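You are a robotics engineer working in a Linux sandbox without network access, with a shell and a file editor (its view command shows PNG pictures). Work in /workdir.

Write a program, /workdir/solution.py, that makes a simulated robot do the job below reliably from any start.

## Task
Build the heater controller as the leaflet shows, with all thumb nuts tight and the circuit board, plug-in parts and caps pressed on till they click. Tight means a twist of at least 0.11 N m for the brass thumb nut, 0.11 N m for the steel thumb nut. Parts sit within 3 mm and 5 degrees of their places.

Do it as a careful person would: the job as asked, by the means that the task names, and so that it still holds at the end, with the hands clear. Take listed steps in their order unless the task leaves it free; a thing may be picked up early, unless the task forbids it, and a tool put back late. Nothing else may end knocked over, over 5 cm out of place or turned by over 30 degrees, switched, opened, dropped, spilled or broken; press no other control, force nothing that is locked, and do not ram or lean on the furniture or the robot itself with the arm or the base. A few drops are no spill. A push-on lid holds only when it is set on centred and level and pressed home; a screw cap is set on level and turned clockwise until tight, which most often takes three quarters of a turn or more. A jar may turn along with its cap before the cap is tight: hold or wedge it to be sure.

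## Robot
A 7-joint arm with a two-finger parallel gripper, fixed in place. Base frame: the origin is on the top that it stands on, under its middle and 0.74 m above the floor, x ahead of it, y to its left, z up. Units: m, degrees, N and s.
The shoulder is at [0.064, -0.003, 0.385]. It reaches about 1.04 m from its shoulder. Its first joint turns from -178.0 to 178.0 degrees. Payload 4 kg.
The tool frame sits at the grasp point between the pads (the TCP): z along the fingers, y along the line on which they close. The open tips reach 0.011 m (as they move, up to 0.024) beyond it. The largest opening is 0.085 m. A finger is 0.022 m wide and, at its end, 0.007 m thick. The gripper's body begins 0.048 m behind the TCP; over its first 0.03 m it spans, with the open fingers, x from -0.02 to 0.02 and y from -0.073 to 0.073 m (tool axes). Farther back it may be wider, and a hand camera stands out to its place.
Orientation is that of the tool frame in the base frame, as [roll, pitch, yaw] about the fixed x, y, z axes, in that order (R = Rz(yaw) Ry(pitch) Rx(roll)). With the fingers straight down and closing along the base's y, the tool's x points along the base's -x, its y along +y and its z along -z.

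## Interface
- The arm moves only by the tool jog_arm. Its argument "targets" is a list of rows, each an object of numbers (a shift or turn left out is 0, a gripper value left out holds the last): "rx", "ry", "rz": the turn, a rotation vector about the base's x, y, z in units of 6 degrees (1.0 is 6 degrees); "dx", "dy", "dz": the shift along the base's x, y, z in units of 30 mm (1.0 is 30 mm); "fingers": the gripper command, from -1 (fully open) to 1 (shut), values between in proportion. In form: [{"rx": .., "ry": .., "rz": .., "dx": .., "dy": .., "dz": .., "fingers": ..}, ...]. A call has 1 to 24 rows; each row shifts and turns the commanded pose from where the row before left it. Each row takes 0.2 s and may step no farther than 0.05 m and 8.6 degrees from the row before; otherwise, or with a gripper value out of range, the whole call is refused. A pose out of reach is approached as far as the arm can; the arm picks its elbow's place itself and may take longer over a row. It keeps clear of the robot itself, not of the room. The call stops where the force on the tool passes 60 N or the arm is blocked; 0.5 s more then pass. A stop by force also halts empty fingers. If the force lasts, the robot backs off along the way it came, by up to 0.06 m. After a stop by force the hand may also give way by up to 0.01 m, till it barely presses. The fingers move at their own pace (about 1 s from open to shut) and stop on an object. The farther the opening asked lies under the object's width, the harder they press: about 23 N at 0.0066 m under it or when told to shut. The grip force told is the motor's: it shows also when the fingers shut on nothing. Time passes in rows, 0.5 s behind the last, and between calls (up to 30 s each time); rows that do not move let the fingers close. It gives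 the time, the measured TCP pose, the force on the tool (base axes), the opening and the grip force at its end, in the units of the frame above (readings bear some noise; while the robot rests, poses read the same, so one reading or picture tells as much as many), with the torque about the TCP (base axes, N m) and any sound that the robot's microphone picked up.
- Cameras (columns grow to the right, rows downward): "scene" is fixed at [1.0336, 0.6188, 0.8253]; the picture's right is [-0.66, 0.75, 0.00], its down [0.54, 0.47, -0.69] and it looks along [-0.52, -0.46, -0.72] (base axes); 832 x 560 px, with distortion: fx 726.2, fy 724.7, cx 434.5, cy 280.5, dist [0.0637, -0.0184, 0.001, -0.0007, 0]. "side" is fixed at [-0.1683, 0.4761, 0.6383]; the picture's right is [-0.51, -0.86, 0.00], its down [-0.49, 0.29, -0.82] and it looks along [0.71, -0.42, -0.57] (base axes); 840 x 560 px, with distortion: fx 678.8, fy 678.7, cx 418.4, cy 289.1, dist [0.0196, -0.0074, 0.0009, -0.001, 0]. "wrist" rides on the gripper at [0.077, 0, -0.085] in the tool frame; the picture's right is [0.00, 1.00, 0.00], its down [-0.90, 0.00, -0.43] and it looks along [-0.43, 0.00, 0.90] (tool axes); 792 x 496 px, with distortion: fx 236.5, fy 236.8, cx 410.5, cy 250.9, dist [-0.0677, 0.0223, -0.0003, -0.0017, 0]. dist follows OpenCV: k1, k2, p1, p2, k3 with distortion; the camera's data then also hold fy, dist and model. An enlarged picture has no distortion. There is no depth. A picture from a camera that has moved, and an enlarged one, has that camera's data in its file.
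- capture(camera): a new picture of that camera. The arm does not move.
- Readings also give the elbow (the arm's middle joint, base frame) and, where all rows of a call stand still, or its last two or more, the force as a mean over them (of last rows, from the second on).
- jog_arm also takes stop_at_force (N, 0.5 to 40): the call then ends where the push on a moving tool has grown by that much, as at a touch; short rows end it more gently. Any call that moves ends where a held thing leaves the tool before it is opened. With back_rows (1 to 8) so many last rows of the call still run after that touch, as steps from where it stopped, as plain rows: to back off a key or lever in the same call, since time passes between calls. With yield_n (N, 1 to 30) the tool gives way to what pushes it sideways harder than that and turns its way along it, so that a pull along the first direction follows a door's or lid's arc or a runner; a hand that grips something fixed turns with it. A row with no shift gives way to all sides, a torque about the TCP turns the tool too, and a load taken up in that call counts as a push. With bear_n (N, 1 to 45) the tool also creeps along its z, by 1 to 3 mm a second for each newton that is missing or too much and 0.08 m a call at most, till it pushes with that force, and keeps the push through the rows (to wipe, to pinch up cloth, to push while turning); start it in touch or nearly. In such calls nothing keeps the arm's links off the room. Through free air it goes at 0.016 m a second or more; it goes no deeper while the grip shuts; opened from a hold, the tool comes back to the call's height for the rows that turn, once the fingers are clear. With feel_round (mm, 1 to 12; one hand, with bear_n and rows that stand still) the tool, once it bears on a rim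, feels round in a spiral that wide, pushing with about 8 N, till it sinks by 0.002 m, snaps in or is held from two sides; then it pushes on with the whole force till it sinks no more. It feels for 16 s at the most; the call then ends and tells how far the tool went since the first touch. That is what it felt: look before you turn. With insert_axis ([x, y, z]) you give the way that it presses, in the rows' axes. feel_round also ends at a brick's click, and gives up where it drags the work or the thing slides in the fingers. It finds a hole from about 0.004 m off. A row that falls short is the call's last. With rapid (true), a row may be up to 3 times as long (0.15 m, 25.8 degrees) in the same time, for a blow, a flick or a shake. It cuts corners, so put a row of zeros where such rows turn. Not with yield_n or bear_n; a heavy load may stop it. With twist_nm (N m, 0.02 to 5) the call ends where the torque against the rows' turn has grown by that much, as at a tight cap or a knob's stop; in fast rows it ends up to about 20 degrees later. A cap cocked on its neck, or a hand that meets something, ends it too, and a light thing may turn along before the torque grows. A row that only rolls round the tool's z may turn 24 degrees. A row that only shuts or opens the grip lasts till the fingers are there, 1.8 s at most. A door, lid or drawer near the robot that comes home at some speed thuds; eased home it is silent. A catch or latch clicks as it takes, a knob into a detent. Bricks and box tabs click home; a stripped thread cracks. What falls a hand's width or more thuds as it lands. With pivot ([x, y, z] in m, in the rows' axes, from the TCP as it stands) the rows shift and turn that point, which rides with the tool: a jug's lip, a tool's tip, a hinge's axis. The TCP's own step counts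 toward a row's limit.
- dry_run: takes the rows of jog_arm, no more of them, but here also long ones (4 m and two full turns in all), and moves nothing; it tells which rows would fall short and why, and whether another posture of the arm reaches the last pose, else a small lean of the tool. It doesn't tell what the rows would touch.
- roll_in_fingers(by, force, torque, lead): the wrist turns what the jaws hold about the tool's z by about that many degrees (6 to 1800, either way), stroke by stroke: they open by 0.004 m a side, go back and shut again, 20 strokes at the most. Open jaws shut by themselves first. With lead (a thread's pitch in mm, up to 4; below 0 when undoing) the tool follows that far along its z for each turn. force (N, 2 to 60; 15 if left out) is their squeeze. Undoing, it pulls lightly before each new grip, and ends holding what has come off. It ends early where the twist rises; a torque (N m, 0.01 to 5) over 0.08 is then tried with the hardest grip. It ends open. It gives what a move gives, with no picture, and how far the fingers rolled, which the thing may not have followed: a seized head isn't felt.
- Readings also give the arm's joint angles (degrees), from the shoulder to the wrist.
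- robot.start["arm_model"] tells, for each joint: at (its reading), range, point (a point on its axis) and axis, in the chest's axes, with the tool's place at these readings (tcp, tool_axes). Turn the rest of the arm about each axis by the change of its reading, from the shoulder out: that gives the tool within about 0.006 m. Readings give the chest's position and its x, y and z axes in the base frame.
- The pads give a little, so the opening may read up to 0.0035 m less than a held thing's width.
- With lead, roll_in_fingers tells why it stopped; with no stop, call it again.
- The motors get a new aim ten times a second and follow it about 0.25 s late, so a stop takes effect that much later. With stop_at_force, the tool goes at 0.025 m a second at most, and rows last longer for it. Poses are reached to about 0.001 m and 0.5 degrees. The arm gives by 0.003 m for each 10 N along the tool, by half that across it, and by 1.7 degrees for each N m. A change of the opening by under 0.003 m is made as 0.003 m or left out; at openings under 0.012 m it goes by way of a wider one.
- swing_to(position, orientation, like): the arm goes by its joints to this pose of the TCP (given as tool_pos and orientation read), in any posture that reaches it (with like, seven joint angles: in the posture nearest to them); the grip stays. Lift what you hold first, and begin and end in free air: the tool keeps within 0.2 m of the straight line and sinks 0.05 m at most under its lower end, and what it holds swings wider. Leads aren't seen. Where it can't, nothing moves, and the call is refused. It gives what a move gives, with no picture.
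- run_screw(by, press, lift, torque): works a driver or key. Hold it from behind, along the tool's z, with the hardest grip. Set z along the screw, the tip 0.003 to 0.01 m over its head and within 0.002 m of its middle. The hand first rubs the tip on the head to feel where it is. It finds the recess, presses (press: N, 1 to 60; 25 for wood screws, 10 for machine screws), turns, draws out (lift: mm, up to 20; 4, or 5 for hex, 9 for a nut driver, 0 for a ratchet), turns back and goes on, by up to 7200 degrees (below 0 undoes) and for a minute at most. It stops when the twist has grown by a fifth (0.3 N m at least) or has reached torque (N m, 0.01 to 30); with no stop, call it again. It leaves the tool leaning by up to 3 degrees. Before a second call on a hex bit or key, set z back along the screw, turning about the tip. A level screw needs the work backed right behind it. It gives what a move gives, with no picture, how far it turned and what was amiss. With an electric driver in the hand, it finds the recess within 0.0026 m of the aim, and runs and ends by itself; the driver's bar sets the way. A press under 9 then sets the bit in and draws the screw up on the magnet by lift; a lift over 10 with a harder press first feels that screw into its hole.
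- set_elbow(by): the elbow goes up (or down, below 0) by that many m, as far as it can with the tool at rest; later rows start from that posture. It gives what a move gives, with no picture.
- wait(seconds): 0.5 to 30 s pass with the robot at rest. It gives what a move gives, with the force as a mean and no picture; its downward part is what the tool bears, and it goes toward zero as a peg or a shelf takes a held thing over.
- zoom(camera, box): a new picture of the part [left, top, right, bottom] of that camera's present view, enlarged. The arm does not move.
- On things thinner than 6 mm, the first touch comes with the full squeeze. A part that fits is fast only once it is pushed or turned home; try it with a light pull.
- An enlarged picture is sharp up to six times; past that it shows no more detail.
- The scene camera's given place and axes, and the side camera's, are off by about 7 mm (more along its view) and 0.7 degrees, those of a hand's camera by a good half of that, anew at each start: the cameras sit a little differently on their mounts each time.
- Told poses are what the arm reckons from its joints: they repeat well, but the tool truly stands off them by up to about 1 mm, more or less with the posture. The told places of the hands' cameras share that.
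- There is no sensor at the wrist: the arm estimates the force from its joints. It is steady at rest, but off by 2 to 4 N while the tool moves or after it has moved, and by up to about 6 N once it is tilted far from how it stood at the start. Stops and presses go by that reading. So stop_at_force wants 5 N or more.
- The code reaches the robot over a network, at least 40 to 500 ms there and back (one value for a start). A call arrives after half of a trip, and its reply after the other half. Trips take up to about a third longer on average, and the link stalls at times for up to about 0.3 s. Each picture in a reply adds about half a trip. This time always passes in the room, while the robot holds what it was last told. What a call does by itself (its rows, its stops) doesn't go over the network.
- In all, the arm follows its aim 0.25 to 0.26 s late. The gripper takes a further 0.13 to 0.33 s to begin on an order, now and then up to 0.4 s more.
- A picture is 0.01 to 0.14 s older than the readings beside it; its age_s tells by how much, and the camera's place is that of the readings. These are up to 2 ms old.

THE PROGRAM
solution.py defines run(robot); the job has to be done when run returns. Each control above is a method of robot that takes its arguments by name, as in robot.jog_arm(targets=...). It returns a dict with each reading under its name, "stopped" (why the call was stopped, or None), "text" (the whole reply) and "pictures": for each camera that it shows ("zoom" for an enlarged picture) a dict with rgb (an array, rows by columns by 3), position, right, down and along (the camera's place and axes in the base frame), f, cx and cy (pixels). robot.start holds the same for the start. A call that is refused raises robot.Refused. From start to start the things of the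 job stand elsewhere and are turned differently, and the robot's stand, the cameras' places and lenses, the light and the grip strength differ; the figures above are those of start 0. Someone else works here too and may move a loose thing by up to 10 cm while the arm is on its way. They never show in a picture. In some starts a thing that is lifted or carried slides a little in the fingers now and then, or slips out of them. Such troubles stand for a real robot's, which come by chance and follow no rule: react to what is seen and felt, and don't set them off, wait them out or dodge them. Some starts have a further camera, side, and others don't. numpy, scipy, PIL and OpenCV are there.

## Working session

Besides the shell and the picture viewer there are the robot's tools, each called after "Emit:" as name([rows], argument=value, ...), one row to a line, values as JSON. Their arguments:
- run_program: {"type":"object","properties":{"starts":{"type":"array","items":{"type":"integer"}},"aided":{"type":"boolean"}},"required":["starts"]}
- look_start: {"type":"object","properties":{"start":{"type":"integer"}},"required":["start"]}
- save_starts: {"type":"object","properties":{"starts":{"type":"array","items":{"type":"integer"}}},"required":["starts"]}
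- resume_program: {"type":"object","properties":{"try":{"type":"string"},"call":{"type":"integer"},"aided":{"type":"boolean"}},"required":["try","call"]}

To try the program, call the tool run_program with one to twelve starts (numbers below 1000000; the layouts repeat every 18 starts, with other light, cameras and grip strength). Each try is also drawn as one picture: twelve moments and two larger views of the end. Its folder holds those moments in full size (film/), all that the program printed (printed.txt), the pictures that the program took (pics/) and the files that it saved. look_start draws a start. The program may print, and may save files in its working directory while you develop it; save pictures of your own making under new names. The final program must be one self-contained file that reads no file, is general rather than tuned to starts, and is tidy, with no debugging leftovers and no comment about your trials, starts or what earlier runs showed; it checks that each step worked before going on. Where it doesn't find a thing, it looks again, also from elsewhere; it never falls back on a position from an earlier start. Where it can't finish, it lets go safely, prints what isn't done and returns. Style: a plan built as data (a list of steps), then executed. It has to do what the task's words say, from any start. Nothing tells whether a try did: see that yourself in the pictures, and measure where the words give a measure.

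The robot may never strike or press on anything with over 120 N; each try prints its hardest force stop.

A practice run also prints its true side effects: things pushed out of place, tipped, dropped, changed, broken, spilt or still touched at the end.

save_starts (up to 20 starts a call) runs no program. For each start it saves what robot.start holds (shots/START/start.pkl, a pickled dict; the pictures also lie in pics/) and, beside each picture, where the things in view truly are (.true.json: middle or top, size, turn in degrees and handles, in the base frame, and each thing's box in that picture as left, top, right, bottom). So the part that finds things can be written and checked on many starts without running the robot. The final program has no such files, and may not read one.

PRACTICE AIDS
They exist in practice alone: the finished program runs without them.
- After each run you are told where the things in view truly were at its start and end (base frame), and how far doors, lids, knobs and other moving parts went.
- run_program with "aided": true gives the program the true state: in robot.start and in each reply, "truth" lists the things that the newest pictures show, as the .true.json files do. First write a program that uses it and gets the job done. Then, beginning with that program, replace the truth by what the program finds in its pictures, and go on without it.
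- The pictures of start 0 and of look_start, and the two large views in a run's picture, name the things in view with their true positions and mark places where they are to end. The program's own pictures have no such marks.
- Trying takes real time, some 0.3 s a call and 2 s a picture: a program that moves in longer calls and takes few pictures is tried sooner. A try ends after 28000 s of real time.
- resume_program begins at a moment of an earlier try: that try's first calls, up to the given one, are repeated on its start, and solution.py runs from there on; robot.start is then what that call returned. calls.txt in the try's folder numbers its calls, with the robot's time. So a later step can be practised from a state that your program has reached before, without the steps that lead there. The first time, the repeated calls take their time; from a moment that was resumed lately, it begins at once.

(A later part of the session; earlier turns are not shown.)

```bash
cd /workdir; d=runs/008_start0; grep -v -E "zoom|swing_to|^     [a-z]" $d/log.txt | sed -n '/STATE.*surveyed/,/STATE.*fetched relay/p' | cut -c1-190
```

```text
#### STATE 30 surveyed
#31 t=86/76 jog_arm {'n': 1, 'd': [0, 0, 0], 'w': 85.0} -> [-279.1  -79.7  238.4] F=[1.7, 1.0, -0.5] w=85.1 g=0.1  
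   fit[inspect] heat sink 0.87 moved [0.21 0.05 -0.05 | 0.36 -0.47 -0.17] at [358.10 118.53 -6.92 | 13.88 2.39 79.92]
== inspect heat sink 11s True [358.10 118.53 -6.92 | 13.88 2.39 79.92] lean 14
== best_access heat sink 0s cost inf
== best_access heat sink 0s cost inf
== best_access heat sink 0s cost inf
== best_access heat sink 0s cost inf
== best_access heat sink 0s cost inf
== best_access heat sink 0s cost inf
== best_access heat sink 0s cost inf
== best_access heat sink 0s cost inf
== best_access heat sink 0s cost inf
== best_access heat sink 0s cost inf
== best_access heat sink 0s cost inf
== best_access heat sink 0s cost inf
== best_access heat sink 0s cost inf
== best_access heat sink 0s cost inf
== best_access heat sink 0s cost inf
== best_access heat sink 0s cost inf
== best_access heat sink 0s cost inf
== best_access heat sink 0s cost inf
== best_access heat sink 0s cost inf
== best_access heat sink 0s cost inf
== best_access heat sink 0s cost inf
== best_access heat sink 0s cost inf
== best_access heat sink 0s cost inf
== best_access heat sink 0s cost inf
== best_access heat sink 0s cost inf
== best_access heat sink 0s cost inf
== best_access heat sink 0s cost inf
== best_access heat sink 0s cost inf
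== best_access heat sink 0s cost inf
== best_access heat sink 0s cost inf
== best_access heat sink 0s cost inf
== best_access heat sink 0s cost inf
== best_access heat sink 0s cost inf
== best_access heat sink 0s cost inf
== best_access heat sink 0s cost inf
== best_access heat sink 0s cost inf
== best_access heat sink 0s cost inf
== best_access heat sink 0s cost inf
== best_access heat sink 0s cost inf
== best_access heat sink 0s cost inf
== best_access heat sink 0s cost inf
== best_access heat sink 0s cost inf
== best_access heat sink 0s cost inf
== best_access heat sink 0s cost inf
== best_access heat sink 0s cost inf
== best_access heat sink 0s cost inf
== best_access heat sink 0s cost inf
== best_access heat sink 0s cost inf
== best_access heat sink 0s cost inf
== best_access heat sink 0s cost inf
== best_access heat sink 0s cost inf
== best_access heat sink 0s cost inf
== best_access heat sink 0s cost inf
== best_access heat sink 0s cost inf
== best_access heat sink 0s cost inf
== best_access heat sink 0s cost inf
== best_access heat sink 0s cost inf
== best_access heat sink 0s cost inf
== best_access heat sink 0s cost inf
== best_access heat sink 0s cost inf
== best_access heat sink 0s cost inf
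== best_access heat sink 0s cost inf
== best_access heat sink 0s cost inf
== best_access heat sink 0s cost inf
== best_access heat sink 0s cost inf
== best_access heat sink 0s cost inf
== best_access heat sink 0s cost inf
== best_access heat sink 0s cost inf
== best_access heat sink 0s cost inf
== best_access heat sink 0s cost inf
== best_access heat sink 0s cost inf
== best_access heat sink 0s cost inf
== best_access heat sink 0s cost inf
== best_access heat sink 0s cost inf
== best_access heat sink 0s cost inf
== best_access heat sink 0s cost inf
== best_access heat sink 0s cost inf
== best_access heat sink 0s cost inf
== best_access heat sink 0s cost inf
== best_access heat sink 0s cost inf
== best_access heat sink 0s cost inf
== best_access heat sink 0s cost inf
== best_access heat sink 0s cost inf
== best_access heat sink 0s cost inf
== best_access heat sink 0s cost inf
== best_access heat sink 0s cost inf
== best_access heat sink 0s cost inf
== best_access heat sink 0s cost inf
== best_access heat sink 0s cost inf
== best_access heat sink 0s cost inf
== best_access heat sink 0s cost inf
== best_access heat sink 0s cost inf
== best_access heat sink 0s cost inf
== best_access heat sink 0s cost inf
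== best_access heat sink 0s cost inf
== best_access heat sink 0s cost inf
== best_access heat sink 0s cost inf
== best_access heat sink 0s cost inf
== best_access heat sink 0s cost inf
== best_access heat sink 0s cost 21.7
== best_access heat sink 0s cost inf
== best_access heat sink 0s cost inf
== best_access heat sink 0s cost 18.7
== best_access heat sink 0s cost inf
== best_access heat sink 0s cost inf
== best_access heat sink 0s cost 16.4
== best_access heat sink 0s cost 18.7
== best_access heat sink 0s cost inf
== best_access heat sink 0s cost inf
== best_access heat sink 0s cost inf
== best_access heat sink 0s cost inf
== best_access heat sink 0s cost inf
== best_access heat sink 0s cost inf
== best_access heat sink 0s cost inf
== best_access heat sink 0s cost inf
== best_access heat sink 0s cost inf
== best_access heat sink 0s cost inf
== best_access heat sink 0s cost inf
== best_access heat sink 0s cost inf
== best_access heat sink 0s cost inf
== best_access heat sink 0s cost inf
== best_access heat sink 0s cost inf
== best_access heat sink 0s cost inf
== best_access heat sink 0s cost inf
== best_access heat sink 0s cost inf
== best_access heat sink 0s cost inf
== best_access heat sink 0s cost inf
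== best_access heat sink 0s cost inf
== best_access heat sink 0s cost inf
== best_access heat sink 0s cost inf
== best_access heat sink 0s cost inf
== best_access heat sink 0s cost inf
== best_access heat sink 0s cost inf
== best_access heat sink 0s cost inf
== best_access heat sink 0s cost inf
== best_access heat sink 0s cost inf
== best_access heat sink 0s cost inf
== best_access heat sink 0s cost inf
== best_access heat sink 0s cost inf
== best_access heat sink 0s cost inf
== best_access heat sink 0s cost inf
== best_access heat sink 0s cost inf
== best_access heat sink 0s cost inf
== best_access heat sink 0s cost inf
== best_access heat sink 0s cost inf
== best_access heat sink 0s cost inf
== best_access heat sink 0s cost inf
== best_access heat sink 0s cost inf
== best_access heat sink 0s cost inf
== best_access heat sink 0s cost inf
== best_access heat sink 0s cost inf
== best_access heat sink 0s cost inf
== best_access heat sink 0s cost inf
== best_access heat sink 0s cost inf
== best_access heat sink 0s cost inf
== best_access heat sink 0s cost inf
== best_access heat sink 0s cost inf
== best_access heat sink 0s cost inf
== best_access heat sink 0s cost inf
== best_access heat sink 0s cost inf
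== best_access heat sink 0s cost inf
== best_access heat sink 0s cost inf
== best_access heat sink 0s cost inf
== best_access heat sink 0s cost inf
== best_access heat sink 0s cost inf
== best_access heat sink 0s cost inf
== best_access heat sink 0s cost inf
== best_access heat sink 0s cost inf
== best_access heat sink 0s cost inf
== best_access heat sink 0s cost inf
== best_access heat sink 0s cost inf
== best_access heat sink 0s cost inf
== best_access heat sink 0s cost inf
== best_access heat sink 0s cost inf
== best_access heat sink 0s cost inf
== best_access heat sink 0s cost inf
== best_access heat sink 0s cost inf
== best_access heat sink 0s cost inf
== best_access heat sink 0s cost inf
== best_access heat sink 0s cost inf
== best_access heat sink 0s cost inf
== best_access heat sink 0s cost inf
== best_access heat sink 0s cost inf
== best_access heat sink 0s cost inf
== best_access heat sink 0s cost inf
== best_access heat sink 0s cost inf
== best_access heat sink 0s cost inf
== best_access heat sink 0s cost inf
== best_access heat sink 0s cost inf
== best_access heat sink 0s cost inf
== best_access heat sink 0s cost inf
== best_access heat sink 0s cost inf
== best_access heat sink 0s cost inf
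== best_access heat sink 0s cost inf
== best_access heat sink 0s cost inf
== best_access heat sink 0s cost inf
== best_access heat sink 0s cost inf
== best_access heat sink 0s cost inf
== best_access heat sink 0s cost inf
== best_access heat sink 0s cost inf
== best_access heat sink 0s cost inf
== best_access heat sink 0s cost inf
== best_access heat sink 0s cost inf
== best_access heat sink 0s cost inf
== best_access heat sink 0s cost inf
== best_access heat sink 0s cost inf
== best_access heat sink 0s cost inf
== best_access heat sink 0s cost 21.7
== best_access heat sink 0s cost inf
== best_access heat sink 0s cost inf
== best_access heat sink 0s cost 18.7
== best_access heat sink 0s cost inf
== best_access heat sink 0s cost inf
== best_access heat sink 0s cost 16.4
== best_access heat sink 0s cost 18.7
== best_access heat sink 0s cost inf
== best_access heat sink 0s cost inf
== best_access heat sink 0s cost inf
== best_access heat sink 0s cost inf
== best_access heat sink 0s cost inf
== best_access heat sink 0s cost inf
== best_access heat sink 0s cost inf
== best_access heat sink 0s cost inf
== best_access heat sink 0s cost inf
== best_access heat sink 0s cost inf
== best_access heat sink 0s cost inf
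== best_access heat sink 0s cost inf
== best_access heat sink 0s cost inf
== best_access heat sink 0s cost inf
== best_access heat sink 0s cost inf
== best_access heat sink 0s cost inf
== best_access heat sink 0s cost inf
== best_access heat sink 0s cost inf
== best_access heat sink 0s cost inf
== best_access heat sink 0s cost inf
== best_access heat sink 0s cost inf
== best_access heat sink 0s cost inf
== best_access heat sink 0s cost inf
== best_access heat sink 0s cost inf
== best_access heat sink 0s cost inf
== best_access heat sink 0s cost inf
== best_access heat sink 0s cost inf
== best_access heat sink 0s cost inf
== best_access heat sink 0s cost inf
== best_access heat sink 0s cost inf
== best_access heat sink 0s cost inf
== best_access heat sink 0s cost inf
== best_access heat sink 0s cost inf
== best_access heat sink 0s cost inf
== best_access heat sink 0s cost inf
== best_access heat sink 0s cost inf
== best_access heat sink 0s cost inf
== best_access heat sink 0s cost inf
== best_access heat sink 0s cost inf
== best_access heat sink 0s cost inf
== best_access heat sink 0s cost inf
== best_access heat sink 0s cost inf
== best_access heat sink 0s cost inf
== best_access heat sink 0s cost inf
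== best_access heat sink 0s cost inf
== best_access heat sink 0s cost inf
== best_access heat sink 0s cost inf
== best_access heat sink 0s cost inf
== best_access heat sink 0s cost inf
== best_access heat sink 0s cost inf
== best_access heat sink 0s cost inf
== best_access heat sink 0s cost inf
== best_access heat sink 0s cost inf
== best_access heat sink 0s cost inf
== best_access heat sink 0s cost inf
== best_access heat sink 0s cost inf
== best_access heat sink 0s cost inf
== best_access heat sink 0s cost inf
== best_access heat sink 0s cost inf
== best_access heat sink 0s cost inf
== best_access heat sink 0s cost inf
== best_access heat sink 0s cost inf
== best_access heat sink 0s cost inf
== best_access heat sink 0s cost inf
== best_access heat sink 0s cost inf
== best_access heat sink 0s cost inf
== best_access heat sink 0s cost inf
== best_access heat sink 0s cost inf
== best_access heat sink 0s cost inf
== best_access heat sink 0s cost inf
== best_access heat sink 0s cost inf
== best_access heat sink 0s cost inf
== best_access heat sink 0s cost inf
== best_access heat sink 0s cost inf
== best_access heat sink 0s cost inf
== best_access heat sink 0s cost inf
== best_access heat sink 0s cost inf
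== best_access heat sink 0s cost inf
== best_access heat sink 0s cost inf
== best_access heat sink 0s cost inf
== best_access heat sink 0s cost inf
== best_access heat sink 0s cost inf
== best_access heat sink 0s cost inf
== best_access heat sink 0s cost inf
== best_access heat sink 0s cost inf
== best_access heat sink 0s cost inf
== best_access heat sink 0s cost inf
== best_access heat sink 0s cost inf
== best_access heat sink 0s cost inf
== best_access heat sink 0s cost inf
== best_access heat sink 0s cost inf
== best_access heat sink 0s cost inf
== best_access heat sink 0s cost inf
== best_access heat sink 0s cost inf
== best_access heat sink 0s cost inf
== best_access heat sink 0s cost inf
== best_access heat sink 0s cost inf
== best_access heat sink 0s cost inf
== best_access heat sink 0s cost inf
== best_access heat sink 0s cost inf
== best_access heat sink 0s cost inf
== best_access heat sink 0s cost inf
== best_access heat sink 0s cost inf
== best_access heat sink 0s cost inf
== best_access heat sink 0s cost inf
== best_access heat sink 0s cost inf
== best_access heat sink 0s cost inf
== best_access heat sink 0s cost inf
== best_access heat sink 0s cost inf
== best_access heat sink 0s cost inf
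== best_access heat sink 0s cost inf
== best_access heat sink 0s cost inf
== best_access heat sink 0s cost inf
== best_access heat sink 0s cost inf
== best_access heat sink 0s cost inf
== best_access heat sink 0s cost inf
== best_access heat sink 0s cost inf
== best_access heat sink 0s cost inf
== best_access heat sink 0s cost inf
== best_access heat sink 0s cost inf
== best_access heat sink 0s cost inf
== best_access heat sink 0s cost inf
== best_access heat sink 0s cost inf
== best_access heat sink 0s cost inf
== best_access heat sink 0s cost inf
== best_access heat sink 0s cost inf
== best_access heat sink 0s cost inf
== best_access heat sink 0s cost inf
== best_access heat sink 0s cost inf
== best_access heat sink 0s cost inf
== best_access heat sink 0s cost inf
== best_access heat sink 0s cost inf
== best_access heat sink 0s cost inf
== best_access heat sink 0s cost inf
== best_access heat sink 0s cost inf
== best_access heat sink 0s cost inf
== best_access heat sink 0s cost inf
== best_access heat sink 0s cost inf
== best_access heat sink 0s cost inf
== best_access heat sink 0s cost inf
== best_access heat sink 0s cost inf
== best_access heat sink 0s cost inf
== best_access heat sink 0s cost inf
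== best_access heat sink 0s cost inf
== best_access heat sink 0s cost inf
== best_access heat sink 0s cost inf
== best_access heat sink 0s cost inf
== best_access heat sink 0s cost inf
== best_access heat sink 0s cost inf
== best_access heat sink 0s cost inf
== best_access heat sink 0s cost inf
== best_access heat sink 0s cost inf
== best_access heat sink 0s cost inf
== best_access heat sink 0s cost inf
== best_access heat sink 0s cost inf
== best_access heat sink 0s cost inf
== best_access heat sink 0s cost inf
== best_access heat sink 0s cost inf
== best_access heat sink 0s cost inf
== best_access heat sink 0s cost inf
== best_access heat sink 0s cost inf
== best_access heat sink 0s cost inf
== best_access heat sink 0s cost inf
== best_access heat sink 0s cost inf
== best_access heat sink 0s cost inf
== best_access heat sink 0s cost inf
== best_access heat sink 0s cost inf
== best_access heat sink 0s cost inf
== best_access heat sink 0s cost inf
== best_access heat sink 0s cost inf
== best_access heat sink 0s cost inf
== best_access heat sink 0s cost inf
== best_access heat sink 0s cost inf
== best_access heat sink 0s cost inf
== best_access heat sink 0s cost inf
== best_access heat sink 0s cost inf
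== best_access heat sink 0s cost inf
== best_access heat sink 0s cost inf
== best_access heat sink 0s cost inf
== best_access heat sink 0s cost inf
== best_access heat sink 0s cost inf
== best_access heat sink 0s cost inf
== best_access heat sink 0s cost inf
== best_grasp heat sink 2s cost inf
== best_access heat sink 0s cost 18.2
== best_access heat sink 0s cost 17.1
== best_access heat sink 0s cost 17.1
== best_access heat sink 0s cost 18.3
== best_access heat sink 0s cost 13.7
== best_access heat sink 0s cost 18.3
== best_access heat sink 0s cost inf
== best_access heat sink 0s cost 13.8
== best_access heat sink 0s cost inf
== best_access heat sink 0s cost 13.0
== best_access heat sink 0s cost 18.3
== best_access heat sink 0s cost 13.8
== best_access heat sink 0s cost 18.3
== best_access heat sink 0s cost inf
== best_access heat sink 0s cost inf
== best_access heat sink 0s cost 13.8
== best_access heat sink 0s cost inf
== best_access heat sink 0s cost inf
== best_access heat sink 0s cost 18.3
== best_access heat sink 0s cost inf
== best_access heat sink 0s cost 20.3
== best_access heat sink 0s cost inf
== best_access heat sink 0s cost inf
== best_access heat sink 0s cost inf
== best_access heat sink 0s cost inf
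== best_access heat sink 0s cost inf
== best_access heat sink 0s cost inf
== best_access heat sink 0s cost 16.1
== best_access heat sink 0s cost inf
== best_access heat sink 0s cost inf
== best_access heat sink 0s cost 16.1
== best_access heat sink 0s cost inf
== best_access heat sink 0s cost inf
== best_access heat sink 0s cost inf
== best_access heat sink 0s cost inf
== best_access heat sink 0s cost inf
== best_access heat sink 0s cost inf
== best_access heat sink 0s cost inf
== best_access heat sink 0s cost inf
== best_access heat sink 0s cost inf
== best_access heat sink 0s cost inf
== best_access heat sink 0s cost inf
== best_access heat sink 0s cost inf
== best_access heat sink 0s cost inf
== best_access heat sink 0s cost inf
== best_access heat sink 0s cost inf
== best_access heat sink 0s cost 19.0
== best_access heat sink 0s cost 19.0
== best_access heat sink 0s cost inf
== best_access heat sink 0s cost 19.0
== best_access heat sink 0s cost inf
== best_access heat sink 0s cost 19.0
== best_access heat sink 0s cost inf
== best_access heat sink 0s cost 19.0
== best_access heat sink 0s cost inf
== best_access heat sink 0s cost 27.4
== best_access heat sink 0s cost inf
== best_access heat sink 0s cost inf
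== best_access heat sink 0s cost inf
== best_access heat sink 0s cost inf
== best_access heat sink 0s cost inf
== best_access heat sink 0s cost inf
== best_access heat sink 0s cost inf
== best_access heat sink 0s cost inf
== best_access heat sink 0s cost inf
== best_access heat sink 0s cost inf
== best_grasp heat sink 2s cost 52.6 tilt 35 w 47.7 open 59.7 gcost 22.9 [-0.00 16.08 26.25 | 180.00 35.00 90.00]
#37 t=110/86 jog_arm {'n': 1, 'd': [0, 0, 0], 'w': 59.7} -> [329.9 115.4  94.9] F=[2.0, -1.4, -0.8] w=60.4 g=0.0  
   fit[take] heat sink 0.94 moved [-0.05 0.19 0.07 | 0.03 -0.03 0.01] at [358.05 118.73 -6.86 | 13.85 2.36 79.94]
#40 t=120/89 jog_arm {'n': 3, 'd': [8.72, -2.82, -23.4]} -> [341.4 123.2  40.7] F=[-0.2, 0.1, -1.6] w=60.4 g=0.0  
#41 t=121/89 jog_arm {'stop_at_force': 12, 'n': 4, 'd': [7.68, -1.64, -18.19]} -> [349.6 122.2  22.5] F=[2.3, -0.6, -0.9] w=60.4 g=0.0  
#42 t=123/90 jog_arm {'n': 1, 'd': [0, 0, 0], 'w': 0.0} -> [350.  121.9  22.6] F=[1.9, -1.0, -1.2] w=47.9 g=22.8  
#43 t=124/91 jog_arm {'n': 4, 'd': [0.0, 0.0, 20.0]} -> [349.9 121.8  42.9] F=[0.8, 1.0, -2.9] w=47.9 g=22.6  
#44 t=126/92 jog_arm {'n': 5, 'd': [0.0, 0.0, 81.61]} -> [350.  121.1 123.8] F=[1.7, -0.8, -0.5] w=47.9 g=22.4  
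   fit[see_held] heat sink 0.89 moved [-0.02 -0.06 0.18 | 0.23 -1.43 0.13] at [1.87 -0.06 30.91 | -146.43 -0.23 90.14]
== best_access heat sink 0s cost inf
== best_access heat sink 0s cost 11.8
   fit[see_held] heat sink 0.92 moved [-0.17 0.03 0.19 | -0.11 0.10 0.22] at [1.69 -0.03 31.10 | -146.32 -0.12 90.36]
#49 t=136/98 jog_arm {'n': 3, 'd': [0.01, 0.33, -32.97]} -> [-41.8 168.1  27.2] F=[0.7, 2.8, -0.5] w=47.9 g=22.5  
#50 t=138/98 jog_arm {'stop_at_force': 6, 'n': 4, 'd': [-0.15, 0.51, -7.15]} -> [-42.3 169.2  20.7] F=[2.1, 2.1, 2.4] w=47.9 g=22.9  
#51 t=139/99 jog_arm {'n': 1, 'd': [0, 0, 0], 'w': 59.7} -> [-42.6 169.2  19.6] F=[2.1, 2.1, 2.3] w=59.7 g=0.0  
#52 t=140/100 jog_arm {'n': 4, 'd': [12.5, 21.46, 37.52]} -> [-29.5 190.9  57.6] F=[1.0, 2.3, 0.8] w=59.7 g=0.1  
#53 t=142/100 jog_arm {'n': 1, 'd': [0, 0, 0], 'w': 85.0} -> [-29.4 191.   57.6] F=[0.8, 2.2, 1.2] w=85.1 g=0.1  
   fit[inspect] heat sink 0.81 moved [0.20 0.40 -0.12 | 0.21 1.00 -0.09] at [-50.03 156.01 -6.32 | -0.19 0.81 -30.87]
== inspect heat sink 4s True [-50.03 156.01 -6.32 | -0.19 0.81 -30.87] lean 1
== best_access heat sink 0s cost 7.5
== best_access heat sink 0s cost 7.5
== best_access heat sink 0s cost 7.5
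== best_access heat sink 0s cost 7.5
== best_access heat sink 0s cost 7.5
== best_access heat sink 0s cost 3.0
== best_access heat sink 0s cost 3.0
== best_access heat sink 0s cost 3.0
== best_access heat sink 0s cost 3.0
== best_access heat sink 0s cost 3.0
== best_access heat sink 0s cost 0.0
== best_access heat sink 0s cost 0.0
== best_grasp heat sink 1s cost 13.4 tilt 0 w 79.7 open 85.0 gcost 13.1 [0.00 0.00 17.26 | 180.00 0.00 0.00]
#58 t=154/105 jog_arm {'n': 1, 'd': [0, 0, 0], 'w': 85.0} -> [-66.9 169.6  97. ] F=[1.5, 0.0, -0.5] w=85.1 g=0.0  
   fit[take] heat sink 0.96 moved [-0.27 -0.17 -0.07 | -0.40 -0.83 0.13] at [-50.31 155.84 -6.38 | -0.11 -0.11 -30.73]
#61 t=165/109 jog_arm {'n': 3, 'd': [-0.87, 0.16, -25.06]} -> [-49.3 156.2  30.4] F=[0.2, -0.5, -0.5] w=85.1 g=0.0  
#62 t=166/109 jog_arm {'stop_at_force': 12, 'n': 4, 'd': [-1.04, -0.34, -19.5]} -> [-51.2 155.4  10.8] F=[2.2, -0.1, 0.9] w=85.1 g=0.1  
#63 t=168/110 jog_arm {'n': 1, 'd': [0, 0, 0], 'w': 0.0} -> [-51.3 155.3  10.9] F=[1.5, 0.2, 1.0] w=79.9 g=22.6  
#64 t=170/112 jog_arm {'n': 5, 'd': [0.0, 0.0, 20.0]} -> [-51.4 155.9  30.8] F=[0.4, 0.2, -2.3] w=79.9 g=22.5  
#65 t=171/112 jog_arm {'n': 4, 'd': [0.0, 0.0, 71.72]} -> [-51.1 155.8 103. ] F=[1.0, 0.3, -2.6] w=79.9 g=22.7  
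   fit[see_held] heat sink 0.91 moved [0.85 0.08 -0.23 | -0.14 0.35 0.31] at [0.85 0.08 17.03 | 179.86 0.35 0.31]
== best_access heat sink 0s cost 0.2
#### STATE 66 fetched heat sink
   fit[see_held] heat sink 0.88 moved [0.11 -0.05 -0.10 | 0.09 0.01 -0.12] at [0.96 0.04 16.94 | 179.96 0.35 0.20]
   fit[align] body 0.78 moved [0.03 -0.33 0.24 | -0.00 -0.00 0.00] at [0.03 -0.33 0.24 | -0.00 -0.00 0.00]
#71 t=177/118 jog_arm {'n': 3, 'd': [-0.28, -0.4, -19.55]} -> [48.7 -0.3 60.1] F=[1.5, -0.5, -0.6] w=79.9 g=23.1  
   fit[see_held] heat sink 0.91 moved [0.02 -0.03 -0.01 | -0.08 0.00 -0.10] at [0.98 0.00 16.93 | 179.87 0.36 0.10]
   fit[align] body 0.74 moved [0.12 -0.61 0.24 | -0.01 0.02 0.02] at [0.12 -0.61 0.24 | -0.01 0.02 0.02]
#74 t=179/120 jog_arm {'n': 1, 'd': [0.3, -0.43, 0.7]} -> [50.  -1.2 61.3] F=[1.7, 0.1, -1.8] w=79.9 g=22.5  
   fit[see_held] heat sink 0.93 moved [0.05 -0.09 -0.06 | -0.12 0.03 -0.11] at [1.03 -0.08 16.87 | 179.76 0.39 -0.02]
   fit[align] body 0.75 moved [-0.04 0.01 0.22 | -0.00 0.02 -0.00] at [-0.04 0.02 0.22 | -0.00 0.02 -0.00]
#77 t=180/122 jog_arm {'n': 1, 'd': [-0.52, 0.26, -0.12]} -> [49.1  0.1 60.9] F=[2.4, -0.6, -1.6] w=79.9 g=22.8  
   fit[see_held] heat sink 0.90 moved [-0.05 0.06 0.05 | 0.08 -0.03 0.09] at [0.98 -0.03 16.91 | 179.83 0.35 0.07]
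   fit[align] body 0.76 moved [0.11 -0.12 0.26 | -0.01 0.02 -0.02] at [0.11 -0.12 0.26 | -0.01 0.02 -0.02]
#80 t=181/124 jog_arm {'n': 1, 'd': [0.13, -0.4, -0.01]} -> [49.2  0.  61. ] F=[2.4, -0.2, -1.5] w=79.9 g=22.8  
   fit[see_held] heat sink 0.90 moved [-0.02 0.01 0.02 | 0.02 -0.01 0.03] at [0.97 -0.02 16.93 | 179.86 0.34 0.10]
   fit[align] body 0.77 moved [0.15 -0.14 0.23 | -0.01 0.02 -0.02] at [0.15 -0.14 0.23 | -0.01 0.02 -0.02]
#83 t=182/126 jog_arm {'n': 1, 'd': [0.21, -0.41, 0.16]} -> [49.7 -0.8 61.8] F=[1.7, 0.7, -1.0] w=79.9 g=23.0  
   fit[see_held] heat sink 0.94 moved [0.02 -0.03 -0.01 | -0.10 0.01 -0.10] at [0.98 -0.05 16.92 | 179.76 0.36 -0.00]
   fit[align] body 0.77 moved [0.14 -0.29 0.21 | -0.00 0.02 -0.00] at [0.14 -0.29 0.21 | -0.00 0.02 -0.00]
#86 t=184/128 jog_arm {'n': 1, 'd': [-0.42, 0.14, -0.81]} -> [48.6 -1.6 60.6] F=[2.3, 0.8, -0.7] w=79.9 g=23.3  
#87 t=187/131 jog_arm {'stop_at_force': 7, 'n': 12, 'd': [0.0, 0.0, -45.44]} -> [49.6 -1.1 18.4] F=[0.0, 0.6, 0.7] w=79.9 g=22.5 stopped in row 12: the force on the tool changed by as much a
HEIGHT heat sink 1.2447539555531308
#### STATE 87 put heat sink
#88 t=188/131 jog_arm {'n': 1, 'd': [0, 0, 0], 'w': 85.0} -> [49.6 -1.1 18.4] F=[0.3, 0.6, -0.1] w=85.1 g=0.1  
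#89 t=189/132 jog_arm {'n': 4, 'd': [0.39, -0.16, 45.0]} -> [49.3 -1.1 63.6] F=[1.8, -0.4, -2.0] w=85.1 g=0.1  
   fit[run] heat sink 0.96 moved [-0.07 -0.66 0.44 | 0.08 -0.12 -0.27] at [50.07 -0.96 0.63 | 0.08 -0.10 -0.27]
#91 t=191/133 jog_arm {'n': 2, 'd': [0.0, 0.0, 40.0]} -> [ 49.1  -0.8 103.3] F=[1.4, -0.5, -1.4] w=85.1 g=0.0  
#92 t=192/133 jog_arm {'n': 1, 'd': [0, 0, 0], 'w': 85.0} -> [ 49.3  -0.9 103.4] F=[1.5, -0.6, -1.8] w=85.1 g=0.0  
   fit[inspect] relay 0.92 moved [0.18 -1.03 2.59 | -2.66 -1.01 0.00] at [237.11 188.88 -6.24 | -0.09 0.22 171.48]
== inspect relay 8s True [237.11 188.88 -6.24 | -0.09 0.22 171.48] lean 0
== best_access relay 0s cost inf
== best_access relay 0s cost 6.6
== best_access relay 0s cost inf
== best_access relay 0s cost 6.6
== best_access relay 0s cost inf
== best_access relay 0s cost 6.6
== best_access relay 0s cost 2.1
== best_access relay 0s cost 2.1
== best_access relay 0s cost 2.1
== best_access relay 0s cost 2.1
== best_access relay 0s cost 2.1
== best_access relay 0s cost 2.1
== best_access relay 0s cost 2.1
== best_access relay 0s cost 2.1
== best_access relay 0s cost 2.1
== best_access relay 0s cost 2.1
== best_access relay 0s cost 2.1
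== best_access relay 0s cost 2.1
== best_access relay 0s cost 9.4
== best_access relay 0s cost 9.4
== best_access relay 0s cost 9.3
== best_access relay 0s cost inf
== best_access relay 0s cost 4.9
== best_access relay 0s cost 4.9
== best_access relay 0s cost 4.8
== best_access relay 0s cost 4.9
== best_access relay 0s cost 1.2
== best_access relay 0s cost 1.2
== best_access relay 0s cost 5.0
== best_access relay 0s cost 4.9
== best_access relay 0s cost 1.2
== best_access relay 0s cost 1.2
== best_grasp relay 1s cost 8.3 tilt 5 w 59.8 open 71.8 gcost 5.1 [1.63 -0.00 24.09 | 180.00 -5.00 180.00]
#98 t=217/142 jog_arm {'n': 1, 'd': [0, 0, 0], 'w': 71.8} -> [206.9 219.9  85.7] F=[1.0, 2.2, -0.6] w=72.3 g=0.1  
   fit[take] relay 0.87 moved [0.29 -0.22 -0.15 | 0.07 0.16 0.01] at [237.40 188.65 -6.39 | -0.13 0.06 171.48]
#101 t=226/145 jog_arm {'n': 3, 'd': [2.61, -0.92, -24.67]} -> [234.  188.6  38. ] F=[2.0, -0.3, -0.1] w=72.3 g=0.1  
#102 t=228/145 jog_arm {'stop_at_force': 12, 'n': 5, 'd': [1.79, 0.24, -20.3]} -> [236.2 188.   17. ] F=[0.9, 0.4, 0.2] w=72.3 g=0.0  
#103 t=230/147 jog_arm {'n': 1, 'd': [0, 0, 0], 'w': 0.0} -> [237.  188.4  17.6] F=[0.7, 0.1, 0.0] w=60.1 g=21.8  
#104 t=231/148 jog_arm {'n': 5, 'd': [0.0, 0.0, 20.0]} -> [236.1 188.4  37.2] F=[2.5, -0.5, -2.7] w=60.1 g=22.7  
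#105 t=233/148 jog_arm {'n': 4, 'd': [0.0, 0.0, 71.36]} -> [235.8 188.6 108.4] F=[2.4, -0.8, -1.9] w=60.1 g=22.9  
   fit[see_held] relay 0.82 moved [-1.45 -0.01 -0.05 | 0.04 -0.83 -0.21] at [-1.93 -0.01 24.09 | 179.96 5.83 179.79]
== best_access relay 0s cost 1.3
#### STATE 106 fetched relay
```

```bash
cd /workdir && d=runs/008_start0; grep -A7 -E "STATE.*put" $d/log.txt | grep -v zoom | cut -c1-900 | tail -42;  grep -B2 HEIGHT $d/log.txt | grep -E "HEIGHT [a-z]"
```

```text
   fit[run] relay 0.96 moved [0.57 0.11 0.57 | 0.06 0.39 -0.12] at [50.58 -0.30 12.74 | -0.05 -0.40 179.90]
#122 t=248/161 jog_arm {'n': 2, 'd': [0.0, 0.0, 40.0]} -> [ 45.1  -0.3 121.4] F=[0.8, 0.4, -0.9] w=71.6 g=0.1  
#123 t=250/161 jog_arm {'n': 1, 'd': [0, 0, 0], 'w': 85.0} -> [ 45.3  -0.3 121.4] F=[0.7, 0.4, -0.7] w=85.1 g=0.0  
#124 t=252/162 swing_to {'err': 1.5} -> [-217.2  233.4   62. ] F=[2.0, 0.5, -0.9] w=85.1 g=0.1  
--
#### STATE 167 put brass nut
#168 t=384/247 roll_in_fingers {'by': 720, 'force': 15, 'torque': 0.15, 'lead': 1.0} -> [49.3 24.4 64.4] F=[1.2, 0.2, -1.0] w=26.1 g=0.0  {'fingers rolled': 720.0, 'strokes': 5} M=[-0.2, -0.09, 0.02]
   clock: 384.1 ; tool_pos: [0.5713, 0.0151, 0.082] ; orientation: [-179.7, 0.6, -165.2] ; ft_force: [1.2, 0.2, -1.0] ; mean force: [1.17, 0.21, -1.05] ; moment: [-0.2, -0.09, 0.02] ; width: 0.0261 ; gripper_force: 0.0 ; joint angles: [25.7, 57.2, 40.7, 94.9, -48.8, 46.5, -128.2] ; elbow: [0.384, 0.1479, 0.6089] ; chest position: [-0.0001, 0.0001, 0.3848] ; chest axes: [[1.0, 0.0, 0.0], [0.0, 1.0, 0.0], [0.0, 0.0, 1.0]] ; fingers rolled: 720.0 ; strokes: 5
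HEIGHT 3.752742157135197
#169 t=385/248 jog_arm {'n': 1, 'd': [0, 0, 0], 'w': 30.0} -> [49.3 24.4 64.4] F=[1.2, 0.2, -1.1] w=30.0 g=0.2  
#170 t=386/248 jog_arm {'n': 4, 'd': [-0.52, 0.11, 45.0]} -> [ 48.8  24.8 108.8] F=[0.8, 0.6, -2.4] w=30.0 g=0.0  
   fit[run] brass nut 0.81 moved [-0.91 1.24 4.32 | 0.03 -0.53 -0.01] at [49.04 24.84 36.73 | 0.48 -0.26 -59.94]
--
#### STATE 199 put circuit board
#200 t=440/276 jog_arm {'stop_at_force': 30, 'n': 8, 'd': [0.0, 0.0, -15.0]} -> [-27.  -20.5  34.8] F=[0.9, 1.8, 0.6] w=17.5 g=23.2 stopped in row 8: the force on the tool changed by as much as was asked; the commanded pose now lies on the row's line, as far along as the tool got {'heard': 'snap', 'stopped in row 8': "the force on the tool changed by as much as was asked; the commanded pose now lies on the row's line, as far along as the tool got"}
   clock: 440.1 ; tool_pos: [0.4951, -0.0299, 0.0524] ; orientation: [-179.6, 5.1, 0.0] ; ft_force: [0.9, 1.8, 0.6] ; moment: [-0.49, -0.06, -0.1] ; width: 0.0175 ; gripper_force: 23.2 ; joint angles: [-4.0, 51.7, 0.2, 103.2, -0.3, 30.2, 4.4] ; elbow: [0.389, -0.0279, 0.6449] ; joints allow a turn about the tool's z of: [240.0, -230.0] ; chest position: [-0.0001, 0.0001, 0.3848] ; chest axes: [[1.0, 0.0, 0.0], [0.0, 1.0, 0.0], [0.0, 0.0, 1.0]] ; heard: snap ; stopped in row 8: the force on the tool changed by as much as was asked; the commanded pose now lies on the row's line, as far along as the tool got
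HEIGHT 0.8371974504049057
#201 t=441/277 jog_arm {'n': 1, 'd': [0, 0, 0], 'w': 29.7} -> [-27.1 -20.5  34.7] F=[1.6, 1.5, 0.0] w=30.4 g=0.1  
#202 t=443/277 jog_arm {'n': 4, 'd': [4.0, -0.31, 44.82]} -> [-23.8 -20.2  79.6] F=[0.3, 1.1, -2.2] w=30.4 g=0.1  
   fit[run] circuit board 0.94 moved [0.12 0.22 0.00 | 0.18 -0.01 0.02] at [-30.26 -19.82 8.61 | 0.19 -0.01 0.06]
--
#### STATE 271 put red plug
#272 t=576/349 jog_arm {'stop_at_force': 30, 'n': 8, 'd': [0.0, 0.0, -15.0]} -> [  1.8 -20.5  46.6] F=[-3.9, 1.6, 20.4] w=18.2 g=22.5  {'heard': 'snap'}
   clock: 575.9 ; tool_pos: [0.5239, -0.0299, 0.0642] ; orientation: [-179.5, 0.8, 0.0] ; ft_force: [-3.9, 1.6, 20.4] ; moment: [-0.51, 0.27, -0.08] ; width: 0.0182 ; gripper_force: 22.5 ; joint angles: [-4.2, 50.5, 0.0, 102.1, -1.1, 28.3, 5.0] ; elbow: [0.3831, -0.0291, 0.653] ; joints allow a turn about the tool's z of: [240.0, -230.0] ; chest position: [-0.0002, 0.0001, 0.3848] ; chest axes: [[1.0, 0.0, 0.0003], [0.0, 1.0, 0.0], [-0.0003, 0.0, 1.0]] ; heard: snap
HEIGHT -0.3067395231451525
#273 t=578/350 jog_arm {'n': 1, 'd': [0, 0, 0], 'w': 29.9} -> [  1.6 -20.5  46.6] F=[1.5, 1.4, 0.1] w=30.0 g=0.0  
#274 t=579/350 jog_arm {'n': 4, 'd': [0.55, -0.39, 44.99]} -> [  2.1 -20.7  82.3] F=[0.5, 0.6, -1.7] w=30.0 g=0.0  
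   fit[run] red plug 0.90 moved [0.61 -0.13 0.50 | 0.02 -0.68 -0.09] at [1.59 -19.93 13.04 | -0.21 0.68 179.96]
--
#### STATE 305 put silver panel
#306 t=621/376 jog_arm {'n': 1, 'd': [0, 0, 0], 'w': 14.8} -> [ 3.7 60.2 52.7] F=[1.9, 1.7, 0.0] w=14.9 g=0.1  
#307 t=622/377 jog_arm {'n': 4, 'd': [11.65, 0.08, 43.47]} -> [15.  60.  94.1] F=[-0.4, -0.5, -1.7] w=14.9 g=0.1  
   fit[run] silver panel 0.86 moved [-0.00 0.22 -1.54 | -0.19 0.13 0.01] at [-0.46 60.60 -1.48 | -0.21 0.14 0.33]
#309 t=623/378 jog_arm {'n': 2, 'd': [0.0, 0.0, 40.0]} -> [ 14.7  60.4 134.7] F=[1.0, 0.8, -1.2] w=14.9 g=0.1  
#310 t=625/378 jog_arm {'n': 1, 'd': [0, 0, 0], 'w': 85.0} -> [ 14.7  60.4 134.2] F=[1.2, 0.6, -1.0] w=85.1 g=0.1  
#311 t=628/379 swing_to {'err': 0.2} -> [-165.2   78.   112.3] F=[2.9, 1.2, -2.2] w=85.1 g=0.1  
--
#### STATE 344 put vent panel
#345 t=677/416 jog_arm {'n': 1, 'd': [0, 0, 0], 'w': 14.8} -> [89.6  5.1 56.2] F=[1.6, 0.7, 0.1] w=14.9 g=0.1  
#346 t=679/417 jog_arm {'n': 4, 'd': [-0.11, 12.1, 43.34]} -> [90.  17.6 97.6] F=[0.7, 2.3, -2.8] w=14.9 g=0.1  
   fit[run] vent panel 0.89 moved [0.21 0.03 1.19 | 0.05 0.18 -0.02] at [89.86 1.07 1.28 | 0.19 -0.04 90.30]
#348 t=680/418 jog_arm {'n': 2, 'd': [0.0, 0.0, 40.0]} -> [ 89.6  17.1 137.9] F=[1.6, 2.1, -0.7] w=14.9 g=0.1  
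HEIGHT heat sink 1.2447539555531308
HEIGHT relay 0.48024522562301053
HEIGHT brass nut 4.935849660501438
HEIGHT circuit board 2.3372376720789645
HEIGHT red plug 6.593174150268929
HEIGHT silver panel 0.18904691450797456
HEIGHT vent panel 0.6774361882708225
```

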